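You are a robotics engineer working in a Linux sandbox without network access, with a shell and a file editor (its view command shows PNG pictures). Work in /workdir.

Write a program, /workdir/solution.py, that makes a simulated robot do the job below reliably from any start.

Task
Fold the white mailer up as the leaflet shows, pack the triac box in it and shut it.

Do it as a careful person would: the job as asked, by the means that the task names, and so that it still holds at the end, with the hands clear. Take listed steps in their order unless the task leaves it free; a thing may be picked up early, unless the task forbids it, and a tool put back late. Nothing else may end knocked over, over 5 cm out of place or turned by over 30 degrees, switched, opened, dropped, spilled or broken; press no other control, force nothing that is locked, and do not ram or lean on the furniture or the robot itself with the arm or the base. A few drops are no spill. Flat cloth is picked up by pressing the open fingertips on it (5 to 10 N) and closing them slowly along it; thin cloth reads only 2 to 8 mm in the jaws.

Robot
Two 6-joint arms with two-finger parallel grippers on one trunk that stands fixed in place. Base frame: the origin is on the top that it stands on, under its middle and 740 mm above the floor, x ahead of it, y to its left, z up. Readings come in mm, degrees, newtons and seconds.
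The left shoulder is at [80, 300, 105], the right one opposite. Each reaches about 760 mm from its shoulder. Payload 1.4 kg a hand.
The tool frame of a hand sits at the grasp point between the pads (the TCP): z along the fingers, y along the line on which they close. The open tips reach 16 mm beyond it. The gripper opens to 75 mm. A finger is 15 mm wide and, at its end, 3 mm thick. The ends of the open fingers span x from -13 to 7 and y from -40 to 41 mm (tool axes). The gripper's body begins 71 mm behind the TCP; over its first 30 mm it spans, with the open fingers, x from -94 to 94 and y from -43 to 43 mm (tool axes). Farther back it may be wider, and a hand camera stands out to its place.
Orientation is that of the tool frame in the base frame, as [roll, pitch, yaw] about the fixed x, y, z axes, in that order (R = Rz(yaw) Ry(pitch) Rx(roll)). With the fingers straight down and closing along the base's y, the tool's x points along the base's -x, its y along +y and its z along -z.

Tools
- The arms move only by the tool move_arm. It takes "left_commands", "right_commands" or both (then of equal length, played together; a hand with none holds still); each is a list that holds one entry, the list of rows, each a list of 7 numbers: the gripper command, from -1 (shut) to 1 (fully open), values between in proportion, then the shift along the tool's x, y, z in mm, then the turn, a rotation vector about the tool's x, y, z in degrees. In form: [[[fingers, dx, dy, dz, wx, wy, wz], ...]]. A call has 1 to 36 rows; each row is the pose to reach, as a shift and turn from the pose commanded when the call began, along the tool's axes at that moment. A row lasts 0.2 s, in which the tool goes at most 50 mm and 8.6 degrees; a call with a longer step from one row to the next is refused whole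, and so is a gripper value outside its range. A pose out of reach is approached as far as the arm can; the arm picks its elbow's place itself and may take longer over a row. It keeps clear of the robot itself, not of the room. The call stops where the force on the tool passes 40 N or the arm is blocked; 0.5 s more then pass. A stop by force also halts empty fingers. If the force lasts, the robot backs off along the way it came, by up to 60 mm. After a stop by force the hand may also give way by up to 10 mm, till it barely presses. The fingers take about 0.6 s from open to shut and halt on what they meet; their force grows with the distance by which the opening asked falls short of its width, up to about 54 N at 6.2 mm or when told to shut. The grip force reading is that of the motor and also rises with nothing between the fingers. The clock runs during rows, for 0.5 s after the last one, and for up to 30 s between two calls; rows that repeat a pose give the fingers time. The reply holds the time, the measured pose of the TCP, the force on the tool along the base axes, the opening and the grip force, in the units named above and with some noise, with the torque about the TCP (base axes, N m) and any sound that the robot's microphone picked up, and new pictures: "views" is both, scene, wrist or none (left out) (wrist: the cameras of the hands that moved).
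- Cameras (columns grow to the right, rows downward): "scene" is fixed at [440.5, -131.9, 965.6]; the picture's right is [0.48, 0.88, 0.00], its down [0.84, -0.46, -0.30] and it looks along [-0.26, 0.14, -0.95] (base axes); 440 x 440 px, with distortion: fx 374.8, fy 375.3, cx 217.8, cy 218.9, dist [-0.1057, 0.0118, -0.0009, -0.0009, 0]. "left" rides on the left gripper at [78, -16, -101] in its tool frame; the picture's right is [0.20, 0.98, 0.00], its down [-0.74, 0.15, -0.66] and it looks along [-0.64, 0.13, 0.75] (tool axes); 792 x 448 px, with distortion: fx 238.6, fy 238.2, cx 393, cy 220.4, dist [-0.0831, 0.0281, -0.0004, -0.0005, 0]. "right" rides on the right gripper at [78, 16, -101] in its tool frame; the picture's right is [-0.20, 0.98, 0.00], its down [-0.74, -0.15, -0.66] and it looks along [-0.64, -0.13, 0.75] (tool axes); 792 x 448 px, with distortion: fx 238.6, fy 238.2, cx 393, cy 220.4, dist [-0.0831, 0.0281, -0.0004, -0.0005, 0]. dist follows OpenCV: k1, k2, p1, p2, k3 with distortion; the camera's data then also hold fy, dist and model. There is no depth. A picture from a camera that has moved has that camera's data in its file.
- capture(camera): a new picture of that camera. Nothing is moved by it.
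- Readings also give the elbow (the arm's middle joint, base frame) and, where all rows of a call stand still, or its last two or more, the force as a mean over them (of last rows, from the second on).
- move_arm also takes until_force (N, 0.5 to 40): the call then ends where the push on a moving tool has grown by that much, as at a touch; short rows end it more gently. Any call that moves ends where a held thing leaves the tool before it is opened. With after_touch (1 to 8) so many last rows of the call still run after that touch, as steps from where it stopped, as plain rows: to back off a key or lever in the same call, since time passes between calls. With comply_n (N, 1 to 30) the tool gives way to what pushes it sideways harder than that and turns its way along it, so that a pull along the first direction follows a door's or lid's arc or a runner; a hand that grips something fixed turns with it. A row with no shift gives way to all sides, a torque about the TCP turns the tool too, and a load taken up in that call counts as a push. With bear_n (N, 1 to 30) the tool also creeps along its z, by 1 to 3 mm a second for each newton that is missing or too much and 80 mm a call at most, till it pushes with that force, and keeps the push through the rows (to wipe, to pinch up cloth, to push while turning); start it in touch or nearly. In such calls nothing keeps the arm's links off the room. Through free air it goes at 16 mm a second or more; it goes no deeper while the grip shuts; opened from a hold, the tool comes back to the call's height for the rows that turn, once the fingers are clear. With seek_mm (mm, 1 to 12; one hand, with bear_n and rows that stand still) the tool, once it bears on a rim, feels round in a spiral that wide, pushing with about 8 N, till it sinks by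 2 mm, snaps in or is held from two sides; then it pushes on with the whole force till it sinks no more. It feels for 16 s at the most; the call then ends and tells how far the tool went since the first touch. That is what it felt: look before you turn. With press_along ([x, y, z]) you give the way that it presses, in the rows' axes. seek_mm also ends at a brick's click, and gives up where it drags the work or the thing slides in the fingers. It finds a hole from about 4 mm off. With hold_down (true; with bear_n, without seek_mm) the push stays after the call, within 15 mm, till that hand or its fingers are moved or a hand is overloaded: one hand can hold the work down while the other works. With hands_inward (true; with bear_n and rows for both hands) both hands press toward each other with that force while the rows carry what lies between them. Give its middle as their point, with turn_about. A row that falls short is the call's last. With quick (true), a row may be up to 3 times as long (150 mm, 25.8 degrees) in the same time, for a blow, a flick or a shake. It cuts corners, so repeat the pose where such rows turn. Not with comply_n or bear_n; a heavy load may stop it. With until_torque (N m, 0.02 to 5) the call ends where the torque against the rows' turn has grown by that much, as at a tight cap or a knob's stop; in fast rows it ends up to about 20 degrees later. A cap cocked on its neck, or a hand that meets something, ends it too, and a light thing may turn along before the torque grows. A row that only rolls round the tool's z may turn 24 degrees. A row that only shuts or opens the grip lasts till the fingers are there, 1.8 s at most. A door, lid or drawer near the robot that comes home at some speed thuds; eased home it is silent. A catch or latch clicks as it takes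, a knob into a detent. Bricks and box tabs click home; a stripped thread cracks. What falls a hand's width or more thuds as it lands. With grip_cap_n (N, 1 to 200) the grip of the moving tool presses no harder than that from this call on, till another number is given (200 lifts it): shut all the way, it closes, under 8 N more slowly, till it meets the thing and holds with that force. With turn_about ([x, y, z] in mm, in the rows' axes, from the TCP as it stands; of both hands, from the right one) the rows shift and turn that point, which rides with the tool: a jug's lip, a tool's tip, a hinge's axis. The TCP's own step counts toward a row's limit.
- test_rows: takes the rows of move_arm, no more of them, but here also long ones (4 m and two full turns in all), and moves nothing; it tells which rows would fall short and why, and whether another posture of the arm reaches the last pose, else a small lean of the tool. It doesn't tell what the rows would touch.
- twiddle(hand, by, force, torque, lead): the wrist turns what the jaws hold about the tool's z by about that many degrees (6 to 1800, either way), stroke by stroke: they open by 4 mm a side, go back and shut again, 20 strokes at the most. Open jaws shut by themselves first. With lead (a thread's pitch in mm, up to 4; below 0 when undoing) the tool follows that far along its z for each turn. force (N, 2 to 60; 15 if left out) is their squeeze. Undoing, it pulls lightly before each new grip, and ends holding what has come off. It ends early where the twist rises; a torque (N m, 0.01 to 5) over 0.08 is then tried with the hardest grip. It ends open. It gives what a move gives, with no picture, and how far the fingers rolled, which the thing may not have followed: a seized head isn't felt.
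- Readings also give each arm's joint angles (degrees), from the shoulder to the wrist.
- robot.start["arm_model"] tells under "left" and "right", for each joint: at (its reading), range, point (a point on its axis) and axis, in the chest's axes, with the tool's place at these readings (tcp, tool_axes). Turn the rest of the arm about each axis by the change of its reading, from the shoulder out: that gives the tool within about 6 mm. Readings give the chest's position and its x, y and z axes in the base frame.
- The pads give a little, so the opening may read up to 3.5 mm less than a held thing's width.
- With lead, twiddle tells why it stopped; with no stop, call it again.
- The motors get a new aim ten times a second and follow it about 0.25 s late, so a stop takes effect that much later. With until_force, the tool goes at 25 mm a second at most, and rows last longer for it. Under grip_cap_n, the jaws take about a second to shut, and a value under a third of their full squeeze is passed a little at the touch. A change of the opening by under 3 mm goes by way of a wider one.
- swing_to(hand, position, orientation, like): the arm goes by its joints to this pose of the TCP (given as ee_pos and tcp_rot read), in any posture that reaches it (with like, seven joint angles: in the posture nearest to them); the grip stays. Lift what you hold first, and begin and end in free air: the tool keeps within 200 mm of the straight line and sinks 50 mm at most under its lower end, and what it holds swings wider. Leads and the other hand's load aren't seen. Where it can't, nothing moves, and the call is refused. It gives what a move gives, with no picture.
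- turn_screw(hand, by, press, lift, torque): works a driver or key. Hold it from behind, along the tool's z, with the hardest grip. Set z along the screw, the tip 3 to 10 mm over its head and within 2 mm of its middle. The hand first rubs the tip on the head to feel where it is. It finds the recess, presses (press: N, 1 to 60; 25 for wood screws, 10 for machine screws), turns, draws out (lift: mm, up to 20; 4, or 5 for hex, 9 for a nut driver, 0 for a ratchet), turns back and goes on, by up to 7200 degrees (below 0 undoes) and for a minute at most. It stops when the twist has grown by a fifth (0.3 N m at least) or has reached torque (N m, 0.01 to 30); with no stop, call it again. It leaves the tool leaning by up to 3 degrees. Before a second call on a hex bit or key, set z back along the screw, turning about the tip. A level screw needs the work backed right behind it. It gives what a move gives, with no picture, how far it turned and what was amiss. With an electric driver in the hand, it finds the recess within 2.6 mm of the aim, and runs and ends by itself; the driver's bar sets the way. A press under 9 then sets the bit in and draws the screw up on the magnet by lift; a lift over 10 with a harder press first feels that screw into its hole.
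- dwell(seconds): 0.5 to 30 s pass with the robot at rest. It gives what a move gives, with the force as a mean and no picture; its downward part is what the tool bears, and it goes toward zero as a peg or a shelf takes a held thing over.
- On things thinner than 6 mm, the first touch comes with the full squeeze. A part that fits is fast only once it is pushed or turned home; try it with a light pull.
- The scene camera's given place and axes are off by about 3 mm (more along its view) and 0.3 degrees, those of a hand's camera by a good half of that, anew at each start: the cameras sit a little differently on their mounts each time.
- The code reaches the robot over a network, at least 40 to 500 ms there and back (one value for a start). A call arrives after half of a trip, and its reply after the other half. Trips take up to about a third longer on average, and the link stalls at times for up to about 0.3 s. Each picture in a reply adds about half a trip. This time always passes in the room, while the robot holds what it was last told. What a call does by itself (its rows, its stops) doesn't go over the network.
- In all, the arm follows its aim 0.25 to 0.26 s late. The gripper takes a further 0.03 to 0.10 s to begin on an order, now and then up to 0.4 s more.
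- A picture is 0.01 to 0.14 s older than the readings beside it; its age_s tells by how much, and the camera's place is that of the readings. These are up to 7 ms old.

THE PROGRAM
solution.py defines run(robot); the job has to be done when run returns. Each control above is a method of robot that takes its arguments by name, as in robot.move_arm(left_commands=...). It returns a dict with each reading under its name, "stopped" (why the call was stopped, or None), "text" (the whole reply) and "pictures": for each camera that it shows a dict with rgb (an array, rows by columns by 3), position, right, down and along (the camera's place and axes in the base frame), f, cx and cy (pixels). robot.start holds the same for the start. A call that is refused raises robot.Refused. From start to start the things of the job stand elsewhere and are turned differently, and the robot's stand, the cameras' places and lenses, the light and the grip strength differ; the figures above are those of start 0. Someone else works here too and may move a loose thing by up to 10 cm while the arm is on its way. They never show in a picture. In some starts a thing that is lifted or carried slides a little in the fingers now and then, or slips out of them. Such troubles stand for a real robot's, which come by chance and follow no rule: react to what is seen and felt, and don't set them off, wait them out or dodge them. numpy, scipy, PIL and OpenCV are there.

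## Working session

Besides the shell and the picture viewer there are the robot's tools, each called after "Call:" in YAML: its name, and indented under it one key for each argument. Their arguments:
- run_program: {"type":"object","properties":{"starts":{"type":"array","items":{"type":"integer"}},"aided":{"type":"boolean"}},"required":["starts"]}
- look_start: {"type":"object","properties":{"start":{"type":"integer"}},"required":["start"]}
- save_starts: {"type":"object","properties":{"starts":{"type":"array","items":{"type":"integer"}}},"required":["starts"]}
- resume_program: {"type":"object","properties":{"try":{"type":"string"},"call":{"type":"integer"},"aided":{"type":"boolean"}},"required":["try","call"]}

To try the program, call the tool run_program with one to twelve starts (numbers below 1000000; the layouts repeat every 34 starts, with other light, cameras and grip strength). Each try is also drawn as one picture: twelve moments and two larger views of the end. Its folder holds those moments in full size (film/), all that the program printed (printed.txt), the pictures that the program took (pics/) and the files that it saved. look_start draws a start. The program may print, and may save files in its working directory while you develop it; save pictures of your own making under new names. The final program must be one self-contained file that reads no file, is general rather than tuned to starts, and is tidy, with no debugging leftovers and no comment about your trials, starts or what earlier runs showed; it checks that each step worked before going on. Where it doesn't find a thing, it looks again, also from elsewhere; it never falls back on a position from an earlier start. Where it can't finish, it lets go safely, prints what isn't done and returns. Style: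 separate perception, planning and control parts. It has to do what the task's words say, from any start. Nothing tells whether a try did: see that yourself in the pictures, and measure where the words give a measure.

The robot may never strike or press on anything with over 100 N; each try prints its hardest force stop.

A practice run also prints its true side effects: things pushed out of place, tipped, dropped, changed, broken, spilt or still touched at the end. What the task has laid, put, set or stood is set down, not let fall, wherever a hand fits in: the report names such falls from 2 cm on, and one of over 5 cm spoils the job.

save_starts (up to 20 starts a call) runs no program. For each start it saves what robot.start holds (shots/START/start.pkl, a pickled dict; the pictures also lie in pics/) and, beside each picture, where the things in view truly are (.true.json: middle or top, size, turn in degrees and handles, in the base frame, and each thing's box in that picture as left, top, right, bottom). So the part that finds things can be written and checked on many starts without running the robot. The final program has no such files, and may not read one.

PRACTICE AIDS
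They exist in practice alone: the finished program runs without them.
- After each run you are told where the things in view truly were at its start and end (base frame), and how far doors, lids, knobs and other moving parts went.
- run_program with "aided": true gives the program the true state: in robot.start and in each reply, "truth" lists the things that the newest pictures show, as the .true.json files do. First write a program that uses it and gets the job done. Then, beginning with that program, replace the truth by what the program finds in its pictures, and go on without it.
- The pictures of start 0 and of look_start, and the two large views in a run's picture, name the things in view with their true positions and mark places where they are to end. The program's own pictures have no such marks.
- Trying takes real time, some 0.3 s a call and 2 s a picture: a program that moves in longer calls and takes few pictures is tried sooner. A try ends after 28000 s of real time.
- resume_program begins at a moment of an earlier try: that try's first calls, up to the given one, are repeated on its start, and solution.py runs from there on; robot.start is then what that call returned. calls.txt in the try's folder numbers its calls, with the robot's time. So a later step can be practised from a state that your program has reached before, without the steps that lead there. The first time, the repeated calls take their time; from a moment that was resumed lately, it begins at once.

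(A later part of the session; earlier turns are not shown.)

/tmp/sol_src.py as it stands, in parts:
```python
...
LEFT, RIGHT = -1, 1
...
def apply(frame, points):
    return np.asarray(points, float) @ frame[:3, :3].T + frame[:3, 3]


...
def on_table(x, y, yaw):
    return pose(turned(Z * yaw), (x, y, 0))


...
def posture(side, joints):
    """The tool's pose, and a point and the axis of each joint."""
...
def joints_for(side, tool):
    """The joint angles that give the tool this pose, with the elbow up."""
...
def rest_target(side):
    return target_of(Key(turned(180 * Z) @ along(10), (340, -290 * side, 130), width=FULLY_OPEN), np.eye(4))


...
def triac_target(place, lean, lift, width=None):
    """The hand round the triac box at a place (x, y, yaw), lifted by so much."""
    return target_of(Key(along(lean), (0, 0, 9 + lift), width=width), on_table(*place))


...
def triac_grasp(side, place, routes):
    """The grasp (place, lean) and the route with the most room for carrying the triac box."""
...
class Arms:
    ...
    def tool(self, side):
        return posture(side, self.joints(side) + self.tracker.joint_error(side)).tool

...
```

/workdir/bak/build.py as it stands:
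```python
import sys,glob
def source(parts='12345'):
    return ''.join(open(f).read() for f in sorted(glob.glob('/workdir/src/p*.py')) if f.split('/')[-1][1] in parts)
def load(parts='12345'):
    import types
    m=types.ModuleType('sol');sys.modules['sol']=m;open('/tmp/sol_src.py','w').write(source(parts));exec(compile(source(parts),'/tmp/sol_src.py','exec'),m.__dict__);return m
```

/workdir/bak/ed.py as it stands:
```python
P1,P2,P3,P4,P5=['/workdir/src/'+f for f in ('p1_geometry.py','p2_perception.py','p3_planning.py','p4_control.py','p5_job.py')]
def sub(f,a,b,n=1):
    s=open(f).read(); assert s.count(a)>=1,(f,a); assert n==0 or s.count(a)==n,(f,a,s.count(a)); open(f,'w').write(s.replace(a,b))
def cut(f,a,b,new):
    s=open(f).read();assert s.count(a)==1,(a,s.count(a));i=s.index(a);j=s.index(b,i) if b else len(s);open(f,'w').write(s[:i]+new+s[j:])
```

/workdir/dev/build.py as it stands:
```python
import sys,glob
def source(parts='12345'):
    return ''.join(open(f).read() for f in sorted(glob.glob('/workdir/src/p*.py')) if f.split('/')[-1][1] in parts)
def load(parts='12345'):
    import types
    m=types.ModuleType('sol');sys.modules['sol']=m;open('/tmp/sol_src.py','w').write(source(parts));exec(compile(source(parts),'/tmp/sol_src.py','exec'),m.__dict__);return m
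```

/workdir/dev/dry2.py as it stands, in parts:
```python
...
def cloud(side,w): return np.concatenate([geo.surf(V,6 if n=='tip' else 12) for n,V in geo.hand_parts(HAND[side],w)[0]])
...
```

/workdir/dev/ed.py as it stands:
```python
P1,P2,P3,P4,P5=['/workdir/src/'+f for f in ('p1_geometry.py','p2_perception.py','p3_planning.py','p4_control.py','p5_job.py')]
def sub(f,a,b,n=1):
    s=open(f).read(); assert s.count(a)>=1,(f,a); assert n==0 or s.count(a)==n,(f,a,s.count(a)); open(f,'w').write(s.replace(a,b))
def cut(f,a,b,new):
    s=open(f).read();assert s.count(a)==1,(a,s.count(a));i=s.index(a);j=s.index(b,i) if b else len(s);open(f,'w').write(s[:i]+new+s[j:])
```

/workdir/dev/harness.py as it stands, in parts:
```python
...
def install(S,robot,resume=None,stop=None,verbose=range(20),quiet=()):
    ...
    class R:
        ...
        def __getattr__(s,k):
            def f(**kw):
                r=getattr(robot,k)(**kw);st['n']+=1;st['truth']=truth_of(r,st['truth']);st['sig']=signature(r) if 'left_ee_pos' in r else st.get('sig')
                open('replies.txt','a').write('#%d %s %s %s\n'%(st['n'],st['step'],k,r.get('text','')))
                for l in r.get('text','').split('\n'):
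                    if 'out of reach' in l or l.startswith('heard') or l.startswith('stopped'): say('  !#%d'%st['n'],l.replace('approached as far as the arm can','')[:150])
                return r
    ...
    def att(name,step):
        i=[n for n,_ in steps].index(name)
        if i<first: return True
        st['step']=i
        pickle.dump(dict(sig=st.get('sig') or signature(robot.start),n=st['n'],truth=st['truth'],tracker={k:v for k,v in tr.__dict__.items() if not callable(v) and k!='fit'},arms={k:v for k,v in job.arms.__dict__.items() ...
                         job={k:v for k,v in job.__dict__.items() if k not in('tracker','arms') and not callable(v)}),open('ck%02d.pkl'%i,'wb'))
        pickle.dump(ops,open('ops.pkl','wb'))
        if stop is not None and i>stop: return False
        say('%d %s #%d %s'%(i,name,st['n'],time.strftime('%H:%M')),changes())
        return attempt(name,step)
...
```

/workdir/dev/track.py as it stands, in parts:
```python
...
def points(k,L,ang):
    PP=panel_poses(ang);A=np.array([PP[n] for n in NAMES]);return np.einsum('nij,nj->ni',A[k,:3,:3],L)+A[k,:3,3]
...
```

```bash
cd /workdir && cat > /tmp/a.py <<'E'
import sys; sys.path.insert(0,'/workdir/dev')
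from dry2 import *
d=pickle.load(open('runs/050_start9/ck09.pkl','rb'));print(d['job'],np.round(d['tracker']['mean'][22:28],1))
side=LEFT
yaw=-92+90+90;fr=on_table(237,45,-92)
beside = [(*apply(fr, (x * side, y, 0))[:2], yaw) for x, y in ((235, -30), (170, -22))]
g,lean,route=triac_grasp(side,d['job']['triac'],[[(230,350,180),*beside]])
print(g,lean);q1=joints_for(side,triac_target(g,lean,75).tool);q0=joints_for(side,rest_target(side).tool);print(q0.round(),q1.round())
for s in np.linspace(0,1,11):
    q=q0+s*(q1-q0);a=posture(side,q);C=apply(a.tool,cloud(side,70));print(q.round(),a.tool[:3,3].round(),C[:,1].max().round(),a.points[2:5,1].round())
E
python /tmp/a.py; cat dev/geo.py | head -60; ls dev
```

```text
{'quarter': 0, 'edge': np.float64(293.0), 'triac': array([ 40, 492, 112]), 'holder': (-1, array([[ -0. ,   1. ,   0. , 232.5],
       [ -1. ,  -0. ,   0. ,  45.6],
       [  0. ,   0. ,   1. ,   0. ],
       [  0. ,   0. ,   0. ,   1. ]]), 40), 'st': {'n': 314, 'truth': {'fresh': {'left wall top', 'flap', 'right front ear', 'left inner wall', 'left wing', 'triac', 'back', 'left outer wall', 'right wing', 'right inner wall', 'left front ear', 'lid', 'left back ear', 'front', 'place'}, 'front': 89.9, 'back': 91.2, 'left front ear': 89.4, 'left back ear': 89.4, 'left outer wall': 89.4, 'left wall top': 82.8, 'left inner wall': 96.3, 'right front ear': 89.4, 'right back ear': 89.4, 'right outer wall': 89.5, 'right wall top': 80.3, 'right inner wall': 98.7, 'right wing': -0.1, 'place': array([234.5,  44. , -90.1]), 'tilt': 0, 'triac': {'name': 'triac box', 'centre': [44.0, 480.0, 14.0], 'size': [100.0, 52.0, 28.0], 'yaw': -67.0, 'tilt': 0, 'foot_top_z': [0.0, 28.0]}, 'lid': 0.1, 'flap': -0.0, 'left wing': 1.1}, 'ops': [('state', b'\x80\x04\x95\x8b\x84\x00\x00\x00\x00\x00\x00}\x94(\x8c\x04mean\x94\x8c\x16numpy._core.multiarray\x94\x8c\x0c_reconstruct\x94\x93\x94\x8c\x05numpy\x94\x8c\x07ndarray\x94\x93\x94K\x00\x85\x94C\x01b\x94\x87\x94R\x94(K\x01K@\x85\x94h\x05\x8c\x05dtype\x94\x93\x94\x8c\x02f8\x94\x89\x88\x87\x94R\x94(K\x03\x8c\x01<\x94NNNJ\xff\xff\xff\xffJ\xff\xff\xff\xffK\x00t\x94b\x89B\x00\x02\x00\x00\x00\x00\x00\x00\x00\x00i@\x00\x00\x00\x00\x00\x00\x00\x00\x00\x00\x00\x00\x00\x00\x00\x00\x00\x00\x00\x00\x00\x00\x00\x00\x00\x00\x00\x00\x00\x00\x00\x00\x00\x00\x00\x00\x00\x00\x00\x00\x00\x00\x00\x00\x00\x00\x00\x00\x00\x00\x00\x00\x00\x00\x00\x00\x00\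x00\x00\x00\x00\x00\x00\x00\x00\x00\x00\x00\x00\x00\x00\x00\x00\x00\x00\x00\x00\x00\x00\x00\x00\x00\x00\x00\x00\x00\x00\x00\x00\x00\x00\x00\x00\x00\x00\x00\x00\x00\x00\x00\x00\x00\x00\x00\x00\x00\x00\x00\x00\x00\x00\x00\x00\x00\x00\x00\x00\x00\x00\x00\x00\x00\x00\x00\x00\x00\x00\x00\x00\x00\x00\x00\x00\x00\x00\x00\x00\x00\x00\x00\x00\x00\x00\x00\x00\x00\x00\x00\x00\x00\x00\x00\x00\x00\x00\x00\x00\x00\x00\x00\x00\x00\x00\x00\x00\x00\x00\x00\x00\x00\x00\x00\x00\x00\x00\x00\x00\x00\x00\x00\x00\x00\x00\x00\x00\x00\x00\x00\x00\x00\x00\x00\x00\x00\x00\x00\x00\x00\x00\x00\x00\x00\x00\x00\x00\x00\x00\x00\x00\x00\x00\x00\x00\x00\x00\x00\x00\x00\x00\x00\x00\x00\x00\x00\x00\x00\x00\x00\x00\x00\x00\x00\x00\x00\x00\x00\x00\x00\x00\x00\x00\x00\x00\x00\x00\x00\x00\x00\x00\x00\x00\x00\x00\x00\x00\x00\x00\x00\x00\x00\x00\x00\x00\x00\x00\x00\x00\x00\x00\x00\x00\x00\x00\x00\x00\x00\x00\x00\x00\x00\x00\x00\x00\x00\x00\x00\x00\x00\x00\x00\x00\x00\x00\x00\x00\x00\x00\x00\x00\x00\x00\x00\x00\x00\x00\x00\x00\x00\x00\x00\x00\x00\x00\x00\x00\x00\x00\x00\x00\x00\x00\x00\x00\x00\x00\x00\x00\x00\x00\x00\x00\x00\x00\x00\x00\x00\x00\x00\x00\x00\x00\x00\x00\x00\x00\x00\x00\x00\x00\x00\x00\x00\x00\x00\x00\x00\x00\x00\x00\x00\x00\x00\x00\x00\x00\x00\x00\x00\x00\x00\x00\x00\x00\x00\x00\x00\x00\x00\x00\x00\x00\x00\x00\x00\x00\x00\x00\x00\x00\x00\x00\x00\x00\x00\x00\x00\x00\x00\x00\x00\x00\x00\x00\x00\x00\x00\x00\x00\x00\x00\x00\x00\x00\x00\x00\x00\x00\x00\x00\x00\x00\x00\x00\x00\x00\x00\x00\x00\x00\x00\x00\x00\x00\x00\x00\x00\x00\x00\x00\x00\x00\x00\x00\x00\x00\x00\x00\x00\x00\x00\x00\x00\x00\x00\x00\x00\x00\x00\x00\x00\x00\x00\x00\x00\x00\x00\x00\x00\x00\x00\x00\x00\x00\x00\x00\x00\x00\x00\x00\x00\x00\x00\x00\x00\x00\x00\x00\x00\x00\x00\x00\x00\x00\x00\x00\x00\x00\x00\x00\x00\x00\x00\x00\x00\x94t\x94b\x8c\x03cov\x94h\x04h\x07K\x00\x85\x94h\t\x87\x94R\x94(K\x01K@K@\x86\x94h\x11\x89B\x00\x80\x00\x00\x00\x00\x00\x00\x00\xf9\xf5@\x00\x00\x00\x00\x00\x00\x00\x00\x00\x00\x00\x00\x00\x00\x00\x00\x00\x00\x00\x00\x00\x00\x00\x00\x00\x00\x00\x00\x00\x00\x00\x00\x00\x00\x00\x00\x00\x00\x00\x00\x00\x00\x00\x00\x00\x00\x00\x00\x00\x00\x00\x00\x00\x00\x00\x00\x00\x00\x00\x00\x00\x00\x00\x00\x00\x00\x00\x00\x00\x00\x00\x00\x00\x00\x00\x00\x00\x00\x00\x00\x00\x00\x00\x00\x00\x00\x00\x00\x00\x00\x00\x00\x00\x00\x00\x00\x00\x00\x00\x00\x00\x00\x00\x00\x00\x00\x00\x00\x00\x00\x00\x00\x00\x00\x00\x00\x00\x00\x00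\x00\x00\x00\x00\x00\x00\x00\x00\x00\x00\x00\x00\x00\x00\x00\x00\x00\x00\x00\x00\x00\x00\x00\x00\x00\x00\x00\x00\x00\x00\x00\x00\x00\x00\x00\x00\x00\x00\x00\x00\x00\x00\x00\x00\x00\x00\x00\x00\x00\x00\x00\x00\x00\x00\x00\x00\x00\x00\x00\x00\x00\x00\x00\x00\x00\x00\x00\x00\x00\x00\x00\x00\x00\x00\x00\x00\x00\x00\x00\x00\x00\x00\x00\x00\x00\x00\x00\x00\x00\x00\x00\x00\x00\x00\x00\x00\x00\x00\x00\x00\x00\x00\x00\x00\x00\x00\x00\x00\x00\x00\x00\x00\x00\x00\x00\x00\x00\x00\x00\x00\x00\x00\x00\x00\x00\x00\x00\x00\x00\x00\x00\x00\x00\x00\x00\x00\x00\x00\x00\x00\x00\x00\x00\x00\x00\x00\x00\x00\x00\x00\x00\x00\x00\x00\x00\x00\x00\x00\x00\x00\x00\x00\x00\x00\x00\x00\x00\x00\x00\x00\x00\x00\x00\x00\x00\x00\x00\x00\x00\x00\x00\x00\x00\x00\x00\x00\x00\x00\x00\x00\x00\x00\x00\x00\x00\x00\x00\x00\x00\x00\x00\x00\x00\x00\x00\x00\x00\x00\x00\x00\x00\x00\x00\x00\x00\x00\x00\x00\x00\x00\x00\x00\x00\x00\x00\x00\x00\x00\x00\x00\x00\x00\x00\x00\x00\x00\x00\x00\x00\x00\x00\x00\x00\x00\x00\x00\x00\x00\x00\x00\x00\x00\x00\x00\x00\x00\x00\x00\x00\x00\x00\x00\x00\x00\x00\x00\x00\x00\x00\x00\x00\x00\x00\x00\x00\x00\x00\x00\x00\x00\x00\x00\x00\x00\x00\x00\x00\x00\x00\x00\x00\x00\x00\x00\x00\x00\x00\x00\x00\x00\x00\x00\x00\x00\x00\x00\x00\x00\x00\x00\x00\x00\x00\x00\x00\x00\x00\x00\x00\x00\x00\x00\x00\x00\x00\x00\x00\x00\x00\x00\x00\x00\x00\x00\x00\x00\x00\x00\x00\x00\x00\x00\x00\x00\x00\x00\x00\x00\x00\x00\x00\x00\x00\x00\x00\x00\x00\x00\x00\x00\x00\x00\x00\x00\x00\x00\x00\x00\x00\x00\x00\x00\x00\x00\x00\x00\x00\x00\x00\x00\x00\x00\x00\x00\x00\x00\x00\x00\x00\x00\x00\x00\x00\x00\x00\x00\x00\x00\xf9\xf5@\x00\x00\x00\x00\x00\x00\x00\x00\x00\x00\x00\x00\x00\x00\x00\x00\x00\x00\x00\x00\x00\x00\x00\x00\x00\x00\x00\x00\x00\x00\x00\x00\x00\x00\x00\x00\x00\x00\x00\x00\x00\x00\x00\x00\x00\x00\x00\x00\x00\x00\x00\x00\x00\x00\x00\x00\x00\x00\x00\x00\x00\x00\x00\x00\x00\x00\x00\x00\x00\x00\x00\x00\x00\x00\x00\x00\x00\x00\x00\x00\x00\x00\x00\x00\x00\x00\x00\x00\x00\x00\x00\x00\x00\x00\x00\x00\x00\x00\x00\x00\x00\x00\x00\x00\x00\x00\x00\x00\x00\x00\x00\x00\x00\x00\x00\x00\x00\x00\x00\x00\x00\x00\x00\x00\x00\x00\x00\x00\x00\x00\x00\x00\x00\x00\x00\x00\x00\x00\x00\x00\x00\x00\x00\x00\x00\x00\x00\x00\x00\x00\x00\x00\x00\x00\x00\x00\x00\x00\x00\x00\x00\x00\x00\x00\x00\x00\x00\x00\x00\x00\x00\x00\x00\x00\x00\x00\x00\x00\x00\x00\x00\x00\x00\x00\x00\x00\x00\x00\x00\x00\x00\x00\x00\x00\x00\x00\x00\x00\x00\x0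0\x00\x00\x00\x00\x00\x00\x00\x00\x00\x00\x00\x00\x00\x00\x00\x00\x00\x00\x00\x00\x00\x00\x00\x00\x00\x00\x00\x00\x00\x00\x00\x00\x00\x00\x00\x00\x00\x00\x00\x00\x00\x00\x00\x00\x00\x00\x00\x00\x00\x00\x00\x00\x00\x00\x00\x00\x00\x00\x00\x00\x00\x00\x00\x00\x00\x00\x00\x00\x00\x00\x00\x00\x00\x00\x00\x00\x00\x00\x00\x00\x00\x00\x00\x00\x00\x00\x00\x00\x00\x00\x00\x00\x00\x00\x00\x00\x00\x00\x00\x00\x00\x00\x00\x00\x00\x00\x00\x00\x00\x00\x00\x00\x00\x00\x00\x00\x00\x00\x00\x00\x00\x00\x00\x00\x00\x00\x00\x00\x00\x00\x00\x00\x00\x00\x00\x00\x00\x00\x00\x00\x00\x00\x00\x00\x00\x00\x00\x00\x00\x00\x00\x00\x00\x00\x00\x00\x00\x00\x00\x00\x00\x00\x00\x00\x00\x00\x00\x00\x00\x00\x00\x00\x00\x00\x00\x00\x00\x00\x00\x00\x00\x00\x00\x00\x00\x00\x00\x00\x00\x00\x00\x00\x00\x00\x00\x00\x00\x00\x00\x00\x00\x00\x00\x00\x00\x00\x00\x00\x00\x00\x00\x00\x00\x00\x00\x00\x00\x00\x00\x00\x00\x00\x00\x00\x00\x00\x00\x00\x00\x00\x00\x00\x00\x00\x00\x00\x00\x00\x00\x00\x00\x00\x00\x00\x00\x00\x00\x00\x00\x00\x00\x00\x00\x00\x00\x00\x00\x00\x00\x00\x00\x00\x00\x00\x00\x00\x00\x00\x00\x00\x00\x00\x00\x00\x00\x00\x00\x00\x00\x00\x00\x00\x00\x00\x00\x00\x00\x00\x00\x00\x00\x00\x00\x00\x00\x00\x00\x00\x00\x00\x00\x00\x00\x00\x00\x00\x00\x00\x00\x00\x00\x00\x00\x00\x00\x00\x00\xa4\xbf@\x00\x00\x00\x00\x00\x00\x00\x00\x00\x00\x00\x00\x00\x00\x00\x00\x00\x00\x00\x00\x00\x00\x00\x00\x00\x00\x00\x00\x00\x00\x00\x00\x00\x00\x00\x00\x00\x00\x00\x00\x00\x00\x00\x00\x00\x00\x00\x00\x00\x00\x00\x00\x00\x00\x00\x00\x00\x00\x00\x00\x00\x00\x00\x00\x00\x00\x00\x00\x00\x00\x00\x00\x00\x00\x00\x00\x00\x00\x00\x00\x00\x00\x00\x00\x00\x00\x00\x00\x00\x00\x00\x00\x00\x00\x00\x00\x00\x00\x00\x00\x00\x00\x00\x00\x00\x00\x00\x00\x00\x00\x00\x00\x00\x00\x00\x00\x00\x00\x00\x00\x00\x00\x00\x00\x00\x00\x00\x00\x00\x00\x00\x00\x00\x00\x00\x00\x00\x00\x00\x00\x00\x00\x00\x00\x00\x00\x00\x00\x00\x00\x00\x00\x00\x00\x00\x00\x00\x00\x00\x00\x00\x00\x00\x00\x00\x00\x00\x00\x00\x00\x00\x00\x00\x00\x00\x00\x00\x00\x00\x00\x00\x00\x00\x00\x00\x00\x00\x00\x00\x00\x00\x00\x00\x00\x00\x00\x00\x00\x00\x00\x00\x00\x00\x00\x00\x00\x00\x00\x00\x00\x00\x00\x00\x00\x00\x00\x00\x00\x00\x00\x00\x00\x00\x00\x00\x00\x00\x00\x00\x00\x00\x00\x00\x00\x00\x00\x00\x00\x00\x00\x00\x00\x00\x00\x00\x00\x00\x00\x00\x00\x00\x00\x00\x00\x00\x00\x00\x00\x00\x00\x00\x00\x00\x00\x00\x00\x00\x00\x00\x00\x00\x00\x00\x00\x00\x00\x00\x00\x00\x00\x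00\x00\x00\x00\x00\x00\x00\x00\x00\x00\x00\x00\x00\x00\x00\x00\x00\x00\x00\x00\x00\x00\x00\x00\x00\x00\x00\x00\x00\x00\x00\x00\x00\x00\x00\x00\x00\x00\x00\x00\x00\x00\x00\x00\x00\x00\x00\x00\x00\x00\x00\x00\x00\x00\x00\x00\x00\x00\x00\x00\x00\x00\x00\x00\x00\x00\x00\x00\x00\x00\x00\x00\x00\x00\x00\x00\x00\x00\x00\x00\x00\x00\x00\x00\x00\x00\x00\x00\x00\x00\x00\x00\x00\x00\x00\x00\x00\x00\x00\x00\x00\x00\x00\x00\x00\x00\x00\x00\x00\x00\x00\x00\x00\x00\x00\x00\x00\x00\x00\x00\x00\x00\x00\x00\x00\x00\x00\x00\x00\x00\x00\x00\x00\x00\x00\x00\x00\x00\x00\x00\x00\x00\x00\x00\x00\x00\x00\x00\x00\x00\x00\x00\x00\x00\x00\x00\x00\x00\x00\x00\x00\x00\x00\x00\x00\x00\x00\x00\x00\x00\x00\x00\x00\x00\x00\x00\x00\x00\x00\x00\x00\x00\x00\x00\x00\x00\x00\x00\x00\x00\x00\x00\x00\x00\x00\x00\x00\x00\x00\x00\x00\x00\x00\x00\x00\x00\x00\x00\x00\x00\x00\x00\x00\x00\x00\x00\x00\x00\x00\x00\x00\x00\x00\x00\x00\x00\x00\x00\x00\x00\x00\x00|\x14\xaeG\xe1zd?\x00\x00\x00\x00\x00\x00\x00\x00\x00\x00\x00\x00\x00\x00\x00\x00\x00\x00\x00\x00\x00\x00\x00\x00\x00\x00\x00\x00\x00\x00\x00\x00\x00\x00\x00\x00\x00\x00\x00\x00\x00\x00\x00\x00\x00\x00\x00\x00\x00\x00\x00\x00\x00\x00\x00\x00\x00\x00\x00\x00\x00\x00\x00\x00\x00\x00\x00\x00\x00\x00\x00\x00\x00\x00\x00\x00\x00\x00\x00\x00\x00\x00\x00\x00\x00\x00\x00\x00\x00\x00\x00\x00\x00\x00\x00\x00\x00\x00\x00\x00\x00\x00\x00\x00\x00\x00\x00\x00\x00\x00\x00\x00\x00\x00\x00\x00\x00\x00\x00\x00\x00\x00\x00\x00\x00\x00\x00\x00\x00\x00\x00\x00\x00\x00\x00\x00\x00\x00\x00\x00\x00\x00\x00\x00\x00\x00\x00\x00\x00\x00\x00\x00\x00\x00\x00\x00\x00\x00\x00\x00\x00\x00\x00\x00\x00\x00\x00\x00\x00\x00\x00\x00\x00\x00\x00\x00\x00\x00\x00\x00\x00\x00\x00\x00\x00\x00\x00\x00\x00\x00\x00\x00\x00\x00\x00\x00\x00\x00\x00\x00\x00\x00\x00\x00\x00\x00\x00\x00\x00\x00\x00\x00\x00\x00\x00\x00\x00\x00\x00\x00\x00\x00\x00\x00\x00\x00\x00\x00\x00\x00\x00\x00\x00\x00\x00\x00\x00\x00\x00\x00\x00\x00\x00\x00\x00\x00\x00\x00\x00\x00\x00\x00\x00\x00\x00\x00\x00\x00\x00\x00\x00\x00\x00\x00\x00\x00\x00\x00\x00\x00\x00\x00\x00\x00\x00\x00\x00\x00\x00\x00\x00\x00\x00\x00\x00\x00\x00\x00\x00\x00\x00\x00\x00\x00\x00\x00\x00\x00\x00\x00\x00\x00\x00\x00\x00\x00\x00\x00\x00\x00\x00\x00\x00\x00\x00\x00\x00\x00\x00\x00\x00\x00\x00\x00\x00\x00\x00\x00\x00\x00\x00\x00\x00\x00\x00\x00\x00\x00\x00\x00\x00\x00\x00\x00\x00\x00\x00\x00\x00\x00\x00\x00\x00\x00\x00\x00\x00\x00\x00\x00\x00\x00\x00\x00\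x00\x00\x00\x00\x00\x00\x00\x00\x00\x00\x00\x00\x00\x00\x00\x00\x00\x00\x00\x00\x00\x00\x00\x00\x00\x00\x00\x00\x00\x00\x00\x00\x00\x00\x00\x00\x00\x00\x00\x00\x00\x00\x00\x00\x00\x00\x00\x00\x00\x00\x00\x00\x00\x00\x00\x00\x00\x00\x00\x00\x00\x00\x00\x00\x00\x00\x00\x00\x00\x00\x00\x00\x00\x00\x00\x00\x00\x00\x00\x00\x00\x00\x00\x00\x00\x00\x00\x00\x00\x00\x00\x00\x00\x00\x00\x00\x00\x00\x00\x00\x00\x00\x00\x00\x00\x00\x00\x00\x00\x00\x00\x00\x00\x00\x00\x00\x00\x00\x00\x00\x00\x00\x00\x00\x00\x00\x00\x00\x00\x00\x00\x00\x00\x00\x00\x00\x00\x00\x00\x00\x00\x00\x00\x00\x00\x00\x00\x00|\x14\xaeG\xe1zd?\x00\x00\x00\x00\x00\x00\x00\x00\x00\x00\x00\x00\x00\x00\x00\x00\x00\x00\x00\x00\x00\x00\x00\x00\x00\x00\x00\x00\x00\x00\x00\x00\x00\x00\x00\x00\x00\x00\x00\x00\x00\x00\x00\x00\x00\x00\x00\x00\x00\x00\x00\x00\x00\x00\x00\x00\x00\x00\x00\x00\x00\x00\x00\x00\x00\x00\x00\x00\x00\x00\x00\x00\x00\x00\x00\x00\x00\x00\x00\x00\x00\x00\x00\x00\x00\x00\x00\x00\x00\x00\x00\x00\x00\x00\x00\x00\x00\x00\x00\x00\x00\x00\x00\x00\x00\x00\x00\x00\x00\x00\x00\x00\x00\x00\x00\x00\x00\x00\x00\x00\x00\x00\x00\x00\x00\x00\x00\x00\x00\x00\x00\x00\x00\x00\x00\x00\x00\x00\x00\x00\x00\x00\x00\x00\x00\x00\x00\x00\x00\x00\x00\x00\x00\x00\x00\x00\x00\x00\x00\x00\x00\x00\x00\x00\x00\x00\x00\x00\x00\x00\x00\x00\x00\x00\x00\x00\x00\x00\x00\x00\x00\x00\x00\x00\x00\x00\x00\x00\x00\x00\x00\x00\x00\x00\x00\x00\x00\x00\x00\x00\x00\x00\x00\x00\x00\x00\x00\x00\x00\x00\x00\x00\x00\x00\x00\x00\x00\x00\x00\x00\x00\x00\x00\x00\x00\x00\x00\x00\x00\x00\x00\x00\x00\x00\x00\x00\x00\x00\x00\x00\x00\x00\x00\x00\x00\x00\x00\x00\x00\x00\x00\x00\x00\x00\x00\x00\x00\x00\x00\x00\x00\x00\x00\x00\x00\x00\x00\x00\x00\x00\x00\x00\x00\x00\x00\x00\x00\x00\x00\x00\x00\x00\x00\x00\x00\x00\x00\x00\x00\x00\x00\x00\x00\x00\x00\x00\x00\x00\x00\x00\x00\x00\x00\x00\x00\x00\x00\x00\x00\x00\x00\x00\x00\x00\x00\x00\x00\x00\x00\x00\x00\x00\x00\x00\x00\x00\x00\x00\x00\x00\x00\x00\x00\x00\x00\x00\x00\x00\x00\x00\x00\x00\x00\x00\x00\x00\x00\x00\x00\x00\x00\x00\x00\x00\x00\x00\x00\x00\x00\x00\x00\x00\x00\x00\x00\x00\x00\x00\x00\x00\x00\x00\x00\x00\x00\x00\x00\x00\x00\x00\x00\x00\x00\x00\x00\x00\x00\x00\x00\x00\x00\x00\x00\x00\x00\x00\x00\x00\x00\x00\x00\x00\x00\x00\x00\x00\x00\x00\x00\x00\x00\x00\x00\x00\x00\x00\x00\x00\x00\x00\x00\x00\x00\x00\x00\x00\x00\x00\x00\x00\x00\x00\x00\x00\x00\x00\x00\x00\x00\x00\x00\x00\x00\x00\x00\x00\x00\x00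\x00\x00\x00\x00\x00\x00\x00\x00\x00\x00\x00\x00\x00\x00\x00\x00\x00\x00\x00\x00\x00\x00\x00\x00\x00\x00\x00\x00\x00\x00\x00\x00\x00\x00\x00\x00\x00\x00\x00\x00\x00\x00\x00\x00\x00\x00\x00\x00\x00\x00\x00\x00\x00\x00\x00\x00\x00\x00\x00\x00\x00\x00\x00\x00|\x14\xaeG\xe1zd?\x00\x00\x00\x00\x00\x00\x00\x00\x00\x00\x00\x00\x00\x00\x00\x00\x00\x00\x00\x00\x00\x00\x00\x00\x00\x00\x00\x00\x00\x00\x00\x00\x00\x00\x00\x00\x00\x00\x00\x00\x00\x00\x00\x00\x00\x00\x00\x00\x00\x00\x00\x00\x00\x00\x00\x00\x00\x00\x00\x00\x00\x00\x00\x00\x00\x00\x00\x00\x00\x00\x00\x00\x00\x00\x00\x00\x00\x00\x00\x00\x00\x00\x00\x00\x00\x00\x00\x00\x00\x00\x00\x00\x00\x00\x00\x00\x00\x00\x00\x00\x00\x00\x00\x00\x00\x00\x00\x00\x00\x00\x00\x00\x00\x00\x00\x00\x00\x00\x00\x00\x00\x00\x00\x00\x00\x00\x00\x00\x00\x00\x00\x00\x00\x00\x00\x00\x00\x00\x00\x00\x00\x00\x00\x00\x00\x00\x00\x00\x00\x00\x00\x00\x00\x00\x00\x00\x00\x00\x00\x00\x00\x00\x00\x00\x00\x00\x00\x00\x00\x00\x00\x00\x00\x00\x00\x00\x00\x00\x00\x00\x00\x00\x00\x00\x00\x00\x00\x00\x00\x00\x00\x00\x00\x00\x00\x00\x00\x00\x00\x00\x00\x00\x00\x00\x00\x00\x00\x00\x00\x00\x00\x00\x00\x00\x00\x00\x00\x00\x00\x00\x00\x00\x00\x00\x00\x00\x00\x00\x00\x00\x00\x00\x00\x00\x00\x00\x00\x00\x00\x00\x00\x00\x00\x00\x00\x00\x00\x00\x00\x00\x00\x00\x00\x00\x00\x00\x00\x00\x00\x00\x00\x00\...
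< truncated lines 3-202 >
...w': -67.0, 'tilt': 0, 'foot_top_z': [0.0, 28.0]}, 'lid': 1.3, 'flap': -0.0, 'left wing': 1.2}, 8), ('update', False, True), ('follow_arm', (1, array([ -1.5,   9. , 129.7,  60. ,  40.9, -26.1])), {}), ('view', (1, {'position': array([ 171. , -277.9,  122.3]), 'right': array([0. , 0.6, 0.8]), 'down': array([ 0.9, -0.4,  0.3]), 'along': array([ 0.5,  0.7, -0.6]), 'f': 238.6, 'cx': 393.0, 'cy': 220.4, 'fy': 238.2, 'dist': array([-0.1,  0. , -0. , -0. ,  0. ]), 'model': 'radial', 'age_s': 0.039}, array([[  -1. ,   -0.2,   -0.2,  229.3],
       [  -0.3,    0.6,    0.8, -190.1],
       [  -0. ,    0.8,   -0.6,   49.2],
       [   0. ,    0. ,    0. ,    1. ]]), {-1: array([ 47.6, -26.2, 148.9,  25.6,  63. , -36.5]), 1: array([ -1.5,   9. , 129.7,  60. ,  40.9, -26.1])}, {-1: 2.7, 1: 0.0}), 281, {'fresh': {'left wall top', 'left inner wall', 'right front ear', 'left wing', 'triac', 'back', 'left outer wall', 'right inner wall', 'left back ear', 'left front ear', 'lid', 'front', 'right wall top', 'place', 'right outer wall'}, 'front': 90.1, 'back': 91.6, 'left front ear': 89.4, 'left back ear': 89.4, 'left outer wall': 89.4, 'left wall top': 82.8, 'left inner wall': 96.3, 'right front ear': 90.9, 'right back ear': 86.8, 'right outer wall': 0.7, 'right wall top': 0.2, 'right inner wall': 0.1, 'right wing': 1.3, 'place': array([233.2,  43. , -90.8]), 'tilt': 1, 'triac': {'name': 'triac box', 'centre': [44.0, 480.0, 14.0], 'size': [100.0, 52.0, 28.0], 'yaw': -67.0, 'tilt': 0, 'foot_top_z': [0.0, 28.0]}, 'lid': 1.3, 'flap': -0.0, 'left wing': 1.2}, 8), ('update', False, True), ('expect_fold', ('right outer wall', 9, 4), {}), ('expect_fold', ('right wall top', 5, 4), {}), ('expect_fold', ('right inner wall', 4, 4), {}), ('loosen', (3, 2, 1), {}), ('follow_arm',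 (1, array([  8.8,  10.4, 135.6,  40. ,  39.4, -10.4])), {}), ('view', (1, {'position': array([ 171.7, -234.7,   90.3]), 'right': array([0. , 0.6, 0.8]), 'down': array([ 0.9, -0.4,  0.3]), 'along': array([ 0.5,  0.7, -0.6]), 'f': 238.6, 'cx': 393.0, 'cy': 220.4, 'fy': 238.2, 'dist': array([-0.1,  0. , -0. , -0. ,  0. ]), 'model': 'radial', 'age_s': 0.018}, array([[  -1. ,   -0.2,   -0.2,  230.8],
       [  -0.3,    0.6,    0.8, -147.1],
       [  -0. ,    0.8,   -0.6,   17.5],
       [   0. ,    0. ,    0. ,    1. ]]), {-1: array([ 47.2, -26. , 148.9,  25.7,  62.5, -36.7]), 1: array([  8.8,  10.4, 135.6,  40. ,  39.4, -10.4])}, {-1: 2.7, 1: 0.0}), 287, {'fresh': {'left wall top', 'left inner wall', 'right front ear', 'left wing', 'triac', 'back', 'left outer wall', 'right inner wall', 'left back ear', 'left front ear', 'front', 'right wall top', 'place', 'right back ear', 'right outer wall'}, 'front': 90.1, 'back': 91.6, 'left front ear': 89.4, 'left back ear': 89.4, 'left outer wall': 89.4, 'left wall top': 82.8, 'left inner wall': 96.3, 'right front ear': 90.9, 'right back ear': 86.8, 'right outer wall': 8.9, 'right wall top': 6.3, 'right inner wall': 5.6, 'right wing': 1.3, 'place': array([232.4,  43. , -91. ]), 'tilt': 0, 'triac': {'name': 'triac box', 'centre': [44.0, 480.0, 14.0], 'size': [100.0, 52.0, 28.0], 'yaw': -67.0, 'tilt': 0, 'foot_top_z': [0.0, 28.0]}, 'lid': 1.3, 'flap': -0.0, 'left wing': 1.2}, 8), ('update', False, True), ('expect_fold', ('right outer wall', 50, 12), {}), ('expect_fold', ('right wall top', 10, 8), {}), ('expect_fold', ('right inner wall', 3, 8), {}), ('expect_fold', ('right outer wall', 55, 12), {}), ('expect_fold', ('right wall top', 55, 9), {}), ('expect_fold', ('right inner wall', 55, 9), {}), ('loosen', (2, 1.5, 2), {}), ('expect_fold',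 ('right outer wall', 89.5, 4), {}), ('expect_fold', ('right wall top', 82, 1), {}), ('expect_fold', ('right inner wall', 98, 1), {}), ('follow_arm', (1, array([ 50.1, -15.9, 116.1,  59.4,  76.8, -37.8])), {}), ('view', (1, {'position': array([ 193.6, -210.6,  196.3]), 'right': array([-1. ,  0.2,  0. ]), 'down': array([0.1, 0.4, 0.9]), 'along': array([ 0.2,  0.9, -0.4]), 'f': 238.6, 'cx': 393.0, 'cy': 220.4, 'fy': 238.2, 'dist': array([-0.1,  0. , -0. , -0. ,  0. ]), 'model': 'radial', 'age_s': 0.016}, array([[  0. ,  -1. ,   0. , 213.6],
       [ -0.9,   0. ,   0.4, -98. ],
       [ -0.4,  -0.1,  -0.9, 137.8],
       [  0. ,   0. ,   0. ,   1. ]]), {-1: array([ 47.2, -25.9, 148.7,  25.6,  62.8, -36.1]), 1: array([ 50.1, -15.9, 116.1,  59.4,  76.8, -37.8])}, {-1: 2.7, 1: 0.2}), 307, {'fresh': {'left wall top', 'left inner wall', 'right front ear', 'left wing', 'triac', 'back', 'left outer wall', 'right wing', 'right inner wall', 'left front ear', 'left back ear', 'front', 'right wall top', 'place', 'right outer wall'}, 'front': 89.9, 'back': 91.2, 'left front ear': 89.4, 'left back ear': 89.4, 'left outer wall': 89.4, 'left wall top': 82.8, 'left inner wall': 96.3, 'right front ear': 89.4, 'right back ear': 89.4, 'right outer wall': 89.5, 'right wall top': 80.3, 'right inner wall': 98.7, 'right wing': -0.1, 'place': array([234.2,  44.2, -90. ]), 'tilt': 0, 'triac': {'name': 'triac box', 'centre': [44.0, 480.0, 14.0], 'size': [100.0, 52.0, 28.0], 'yaw': -67.0, 'tilt': 0, 'foot_top_z': [0.0, 28.0]}, 'lid': 1.3, 'flap': -0.0, 'left wing': 1.1}, 8), ('update', False, True), ('follow_arm', (1, array([  66.2,  -16. ,  117.4,   66.6,   92. , -103.5])), {}), ('view', (1, {'position': array([ 271.2, -130.2,  242.3]), 'right': array([-0.4, -0.9, -0.2]), 'down': array([-0.8,  0.2,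  0.6]), 'along': array([-0.5,  0.4, -0.8]), 'f': 238.6, 'cx': 393.0, 'cy': 220.4, 'fy': 238.2, 'dist': array([-0.1,  0. , -0. , -0. ,  0. ]), 'model': 'radial', 'age_s': 0.019}, array([[  1. ,  -0.2,   0.1, 210.3],
       [ -0.2,  -1. ,   0.2, -81.8],
       [  0.1,  -0.2,  -1. , 140.1],
       [  0. ,   0. ,   0. ,   1. ]]), {-1: array([ 47.2, -25.9, 148.7,  25.6,  62.8, -36.1]), 1: array([  66.2,  -16. ,  117.4,   66.6,   92. , -103.5])}, {-1: 2.7, 1: 0.2}), 309, {'fresh': {'left wall top', 'left inner wall', 'right front ear', 'left wing', 'triac', 'back', 'left outer wall', 'right wing', 'right inner wall', 'left front ear', 'left back ear', 'front', 'right wall top', 'place', 'right outer wall'}, 'front': 89.9, 'back': 91.2, 'left front ear': 89.4, 'left back ear': 89.4, 'left outer wall': 89.4, 'left wall top': 82.8, 'left inner wall': 96.3, 'right front ear': 89.4, 'right back ear': 89.4, 'right outer wall': 89.5, 'right wall top': 80.3, 'right inner wall': 98.7, 'right wing': -0.1, 'place': array([234.2,  44.2, -90. ]), 'tilt': 0, 'triac': {'name': 'triac box', 'centre': [44.0, 480.0, 14.0], 'size': [100.0, 52.0, 28.0], 'yaw': -67.0, 'tilt': 0, 'foot_top_z': [0.0, 28.0]}, 'lid': 1.3, 'flap': -0.0, 'left wing': 1.1}, 8), ('update', False, True), ('follow_arm', (1, array([ 23.7, -21.4, 122.3,  58.5,  74.4,   0.6])), {}), ('view', (1, {'position': array([ 146.5, -224. ,  197.3]), 'right': array([-0.3,  0.9,  0.3]), 'down': array([ 0.6, -0.1,  0.8]), 'along': array([ 0.8,  0.4, -0.5]), 'f': 238.6, 'cx': 393.0, 'cy': 220.4, 'fy': 238.2, 'dist': array([-0.1,  0. , -0. , -0. ,  0. ]), 'model': 'radial', 'age_s': 0.03}, array([[  -0.9,   -0.5,    0.2,  242.1],
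       [  -0.4,    0.8,    0.4, -170.3],
       [  -0.4,    0.3,   -0.9,  130.4],
       [   0. ,    0. ,    0. ,    1. ]]), {-1: array([ 47.2, -26. , 148.8,  25.6,  62.9, -36. ]), 1: array([ 23.7, -21.4, 122.3,  58.5,  74.4,   0.6])}, {-1: 2.7, 1: 0.2}), 311, {'fresh': {'left wall top', 'left inner wall', 'right front ear', 'left wing', 'triac', 'back', 'left outer wall', 'right wing', 'right inner wall', 'left front ear', 'lid', 'left back ear', 'front', 'right wall top', 'place'}, 'front': 89.9, 'back': 91.2, 'left front ear': 89.4, 'left back ear': 89.4, 'left outer wall': 89.4, 'left wall top': 82.8, 'left inner wall': 96.3, 'right front ear': 89.4, 'right back ear': 89.4, 'right outer wall': 89.5, 'right wall top': 80.3, 'right inner wall': 98.7, 'right wing': -0.1, 'place': array([234.5,  44.2, -90.1]), 'tilt': 0, 'triac': {'name': 'triac box', 'centre': [44.0, 480.0, 14.0], 'size': [100.0, 52.0, 28.0], 'yaw': -67.0, 'tilt': 0, 'foot_top_z': [0.0, 28.0]}, 'lid': 0.1, 'flap': -0.0, 'left wing': 1.1}, 8), ('update', False, True), ('follow_arm', (1, array([27.5, 30.8, 66.3, 73.9, 48.4, 57.6])), {}), ('view', (1, {'position': array([322.8, -20.6, 307.8]), 'right': array([0.7, 0.6, 0.4]), 'down': array([ 0.7, -0.7,  0.1]), 'along': array([ 0.3,  0.2, -0.9]), 'f': 238.6, 'cx': 393.0, 'cy': 220.4, 'fy': 238.2, 'dist': array([-0.1,  0. , -0. , -0. ,  0. ]), 'model': 'radial', 'age_s': 0.046}, array([[ -0.8,   0.5,  -0.2, 359.6],
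       [  0.3,   0.7,   0.7,  12.8],
       [  0.5,   0.5,  -0.7, 189.3],
       [  0. ,   0. ,   0. ,   1. ]]), {-1: array([ 47.3, -25.9, 148.8,  25.5,  62.9, -36. ]), 1: array([27.5, 30.8, 66.3, 73.9, 48.4, 57.6])}, {-1: 2.7, 1: 0.2}), 314, {'fresh': {'left wall top', 'flap', 'right front ear', 'left inner wall', 'left wing', 'triac', 'back', 'left outer wall', 'right wing', 'right inner wall', 'left front ear', 'lid', 'left back ear', 'front', 'place'}, 'front': 89.9, 'back': 91.2, 'left front ear': 89.4, 'left back ear': 89.4, 'left outer wall': 89.4, 'left wall top': 82.8, 'left inner wall': 96.3, 'right front ear': 89.4, 'right back ear': 89.4, 'right outer wall': 89.5, 'right wall top': 80.3, 'right inner wall': 98.7, 'right wing': -0.1, 'place': array([234.5,  44. , -90.1]), 'tilt': 0, 'triac': {'name': 'triac box', 'centre': [44.0, 480.0, 14.0], 'size': [100.0, 52.0, 28.0], 'yaw': -67.0, 'tilt': 0, 'foot_top_z': [0.0, 28.0]}, 'lid': 0.1, 'flap': -0.0, 'left wing': 1.1}, 8), ('update', False, True), ('expect_fold', ('right outer wall', 89.5, 0), {}), ('expect_fold', ('right wall top', 82, 0), {}), ('expect_fold', ('right inner wall', 98, 0), {})], 'step': 9, 'seen': {'place': array([234.2,  44.8, -90. ]), 'back': 91.6, 'lid': 1.3, 'left wing': 1.4, 'left back ear': 90.2, 'right back ear': 89.4, 'front': 90.3, 'left front ear': 89.3, 'right front ear': 89.3, 'right outer wall': 89.0, 'left outer wall': 90.5, 'left wall top': 83.4, 'left inner wall': 97.2, 'right wing': 1.3, 'right wall top': 80.6, 'right inner wall': 99.8}, 'depth': 0, 'pics': 0, 'sig': [795.4, 181.1, 92.4, 41.7, 359.6, 12.8, 189.3]}, 'TRIES': 2} [-0.4 -0.7  0.8 -0.2  0.9  0.8]
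(np.int64(40), np.int64(492), np.int64(292)) 0
[ 2.  2. 97. 71. 90.  2.] [-99.  -8. 117.  70.  90.  13.]
[ 2.  2. 97. 71. 90.  2.] [337. 290. 146.] 350.0 [299. 290. 290.]
[-8.  1. 99. 71. 90.  3.] [327. 337. 141.] 411.0 [303. 339. 341.]
[-18.  -0. 101.  71.  90.   4.] [309. 379. 137.] 467.0 [306. 385. 388.]
[-28.  -1. 103.  71.  90.   5.] [284. 417. 132.] 514.0 [307. 427. 431.]
[-38.  -2. 105.  71.  90.   6.] [254. 448. 127.] 552.0 [306. 463. 468.]
[-48.  -3. 107.  71.  90.   8.] [220. 473. 123.] 580.0 [305. 493. 498.]
[-59.  -4. 109.  71.  90.   9.] [184. 491. 118.] 596.0 [302. 517. 521.]
[-69.  -5. 111.  70.  90.  10.] [146. 501. 114.] 602.0 [298. 532. 536.]
[-79.  -6. 113.  70.  90.  11.] [109. 505. 109.] 597.0 [293. 540. 543.]
[-89.  -7. 115.  70.  90.  12.] [ 73. 501. 105.] 603.0 [289. 540. 542.]
[-99.  -8. 117.  70.  90.  13.] [ 40. 492. 100.] 600.0 [285. 533. 533.]
from base import *
from model import PANELS,panel_poses,inside
from scipy.spatial import ConvexHull,cKDTree
from functools import lru_cache
def box(x,y,z): return np.array([[a,b,c] for a in x for b in y for c in z],float)
def cyl(a,b,r,n=10):
    a=np.array(a,float);b=np.array(b,float);z=unit(b-a);x=unit(np.cross(z,[.3,.5,.8]));y=np.cross(z,x);t=np.arange(n)*2*np.pi/n
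    c=r*(np.outer(np.cos(t),x)+np.outer(np.sin(t),y));return np.r_[a+c,b+c]
def surf(V,st=4):
    H=ConvexHull(V);out=[]
    for f in H.simplices:
        a,b,c=V[f];n=int(max(np.linalg.norm(b-a),np.linalg.norm(c-a),np.linalg.norm(c-b))/st)+1
        u,v=np.meshgrid(np.arange(n+1),np.arange(n+1));m=u+v<=n
        out.append(a+np.outer(u[m]/n,b-a)+np.outer(v[m]/n,c-a))
    P=np.concatenate(out);return P[np.unique(np.round(P/st*1.3),axis=0,return_index=True)[1]]
SEC=[(0,-7,2.3),(21,-25,6),(41,-42,11.5),(52,-58,17),(61,-93,22),(70,-93,25)]
@lru_cache(None)
def hand_parts(h,w):
    P=[]
    for sg in (1,-1):
        for A,B in zip(SEC,SEC[1:]):
            P.append(('tip' if A[0]<20 else 'fing',np.concatenate([box([x,6.5],[sg*w/2,sg*(w/2+t)],[16-d]) for d,x,t in (A,B)])))
    P.append(('body',box([-94,10],[-43,43],[-51,-80])));P.append(('body',cyl([-44,0,-80],[-44,0,-195],33)))
    cy=16 if h=='right' else -16
    P.append(('cam',cyl([74,cy,-97],[98,cy*1.3,-125],20)));P.append(('cam',cyl([-15,0,-125],[90,cy,-122],7)))
    return P,[(n,surf(V,3 if n=='tip' else 6)) for n,V in P]
def tf(T,P): return P@T[:3,:3].T+T[:3,3]
def arm_parts(h,T):
    q=ik(h,T)
    if np.isnan(q).any(): return []
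    P,A,_=chain(h);_,L=fk(h,q,True);J=[tf(L[i],P[i]) for i in range(6)]
    return [('arm',cyl(J[0]*[1,1,0],J[1],45)),('arm',cyl(J[1],J[2],38)),('arm',cyl(J[2],J[3],35)),('arm',cyl(J[3],J[4],33))]
POST=[cyl([0,0,0],[0,0,35],50),cyl([0,0,35],[0,0,75],35),cyl([0,0,75],[-170,0,700],20)]
def panel_dist(n,Tn,P):
    Q=tf(inv(Tn),P);poly=np.array(PANELS[n][3],float);dz=abs(Q[:,2]-1.5)-1.5
    k=np.where(dz<40)[0]
    if not len(k): return 40
    Q=Q[k];dz=dz[k];a=poly;e=np.roll(poly,-1,0)-a;d=Q[:,None,:2]-a
    u=np.clip((d*e).sum(2)/(e*e).sum(1),0,1);dx=np.linalg.norm(d-u[...,None]*e,axis=2).min(1)*np.where(inside(poly,Q[:,:2]),-1,1)
    return np.where(dx>0,np.hypot(dx,np.maximum(dz,0)),dz).min()
def cloud(h,T,w): return [(n,tf(T,P)) for n,P in hand_parts(h,round(w))[1]]
def report(Ts,ws,M=None,ang=None,lim=8):
    out=[];C={}
    for h,T in Ts.items():
        q=ik(h,T);m=margin(h,T)
        if m<8: out.append('%s.lim%s'%(h[0],np.round(q)))
        c=cloud(h,T,ws[h]);C[h]=np.concatenate([P for n,P in c]+[surf(V,15) for n,V in arm_parts(h,T)])
        for kind in ('fing','body','cam'):
            P=np.concatenate([P for n,P in c if n==kind]);on=P[P[:,0]<352]
            if len(on) and on[:,2].min()<lim: out.append('%s.%s-table %d'%(h[0],kind,on[:,2].min()))
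        cam=tf(T,np.array([85,0,-110.]));d=np.linalg.norm(cam-[70,300 if h=='left' else -300,np.clip(cam[2],0,130)])
        if d<110: out.append('%s.cam-shoulder %d'%(h[0],d))
        d=POSTT.query(C[h])[0].min()
        if d<20: out.append('%s-post %d'%(h[0],d))
        if M is not None:
            PP=panel_poses(ang)
            for kind in ('tip','fing','body','cam'):
                P=np.concatenate([P for n,P in c if n==kind])
                s=' '.join('%s%+d'%(n,round(d)) for n in PANELS for d in [panel_dist(n,M@PP[n],P)] if d<(3 if kind=='tip' else lim) )
                if s: out.append('%s.%s[%s]'%(h[0],kind,s))
__pycache__
base.py
build.py
cal_008_start0_left.pkl
cal_008_start0_right.pkl
cal_008_start33_left.pkl
cal_008_start33_right.pkl
calib1.pkl
calib1.py
calib2.py
dry.py
dry2.py
ed.py
env.py
env_S.pkl
geo.py
harness.py
hist.py
key.py
kin.py
lay.py
model.py
mosaic.py
mot.py
portrait.py
rect.py
rig.py
rp.py
show.py
snaps.py
sol_lid_aided.py
st0.py
st1.py
st2.py
st3.py
st4.py
st5.py
t_scene.py
t_side.py
t_triac.py
t_wall.py
track.py
```

View /workdir/runs/050_start9/views/343.png

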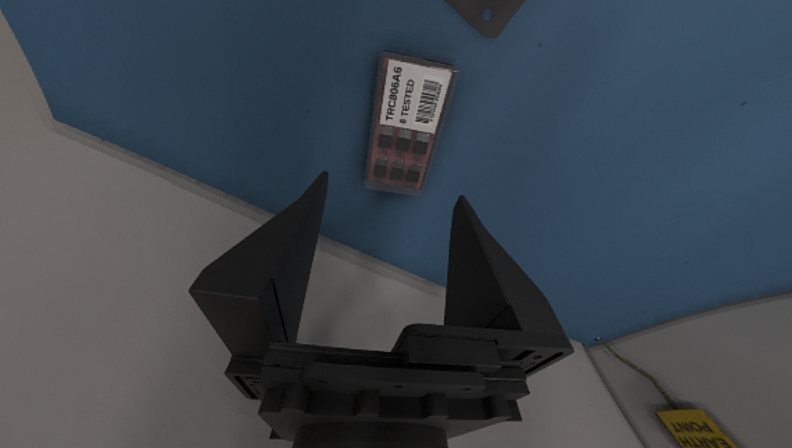

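```bash
cd /workdir && python - <<'E'
import sys; sys.path.insert(0,'/workdir/dev')
from ed import *
sub('/workdir/dev/harness.py',"if k not in('tracker','arms') and","if k not in('tracker','arms','st') and")
sub('/workdir/dev/harness.py',"l.startswith('stopped'):","l.startswith('stopped') or 'leant' in l:")
import pickle,numpy as np,cv2
ops=pickle.load(open('runs/050_start9/ops.pkl','rb'))
v=[o for o in ops if o[0]=='view' and o[2]==343][0];p=v[1][1]
K=np.array([[p['f'],0,p['cx']],[0,p['fy'],p['cy']],[0,0,1]]);R=np.c_[p['right'],p['down'],p['along']]
for px in [(55,120),(200,180),(330,238),(440,287),(590,342)]:
    x,y=cv2.undistortPoints(np.array([[px]],float),K,np.array(p['dist'],float))[0,0];d=R@[x,y,1];print(px,(p['position']-d*p['position'][2]/d[2]).round())
E
cat dev/lay.py | head -30
```

```text
(55, 120) [304. 645.   0.]
(200, 180) [192. 645.   0.]
(330, 238) [ 42. 648.  -0.]
(440, 287) [-139.  655.    0.]
(590, 342) [-557.  644.    0.]
import json,glob
for s in range(34):
    T={}
    for f in glob.glob(f'/workdir/shots/{s}/pics/*.true.json'):
        for t in json.load(open(f))['things']: T[t['name']]=t
    m=T.get('white mailer');b=T.get('triac box')
    print(s,m and (m['centre'][:2],m['yaw']),b and (b['centre'][:2],b['yaw']),end=' | ' if s%2==0 else '\n')
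```

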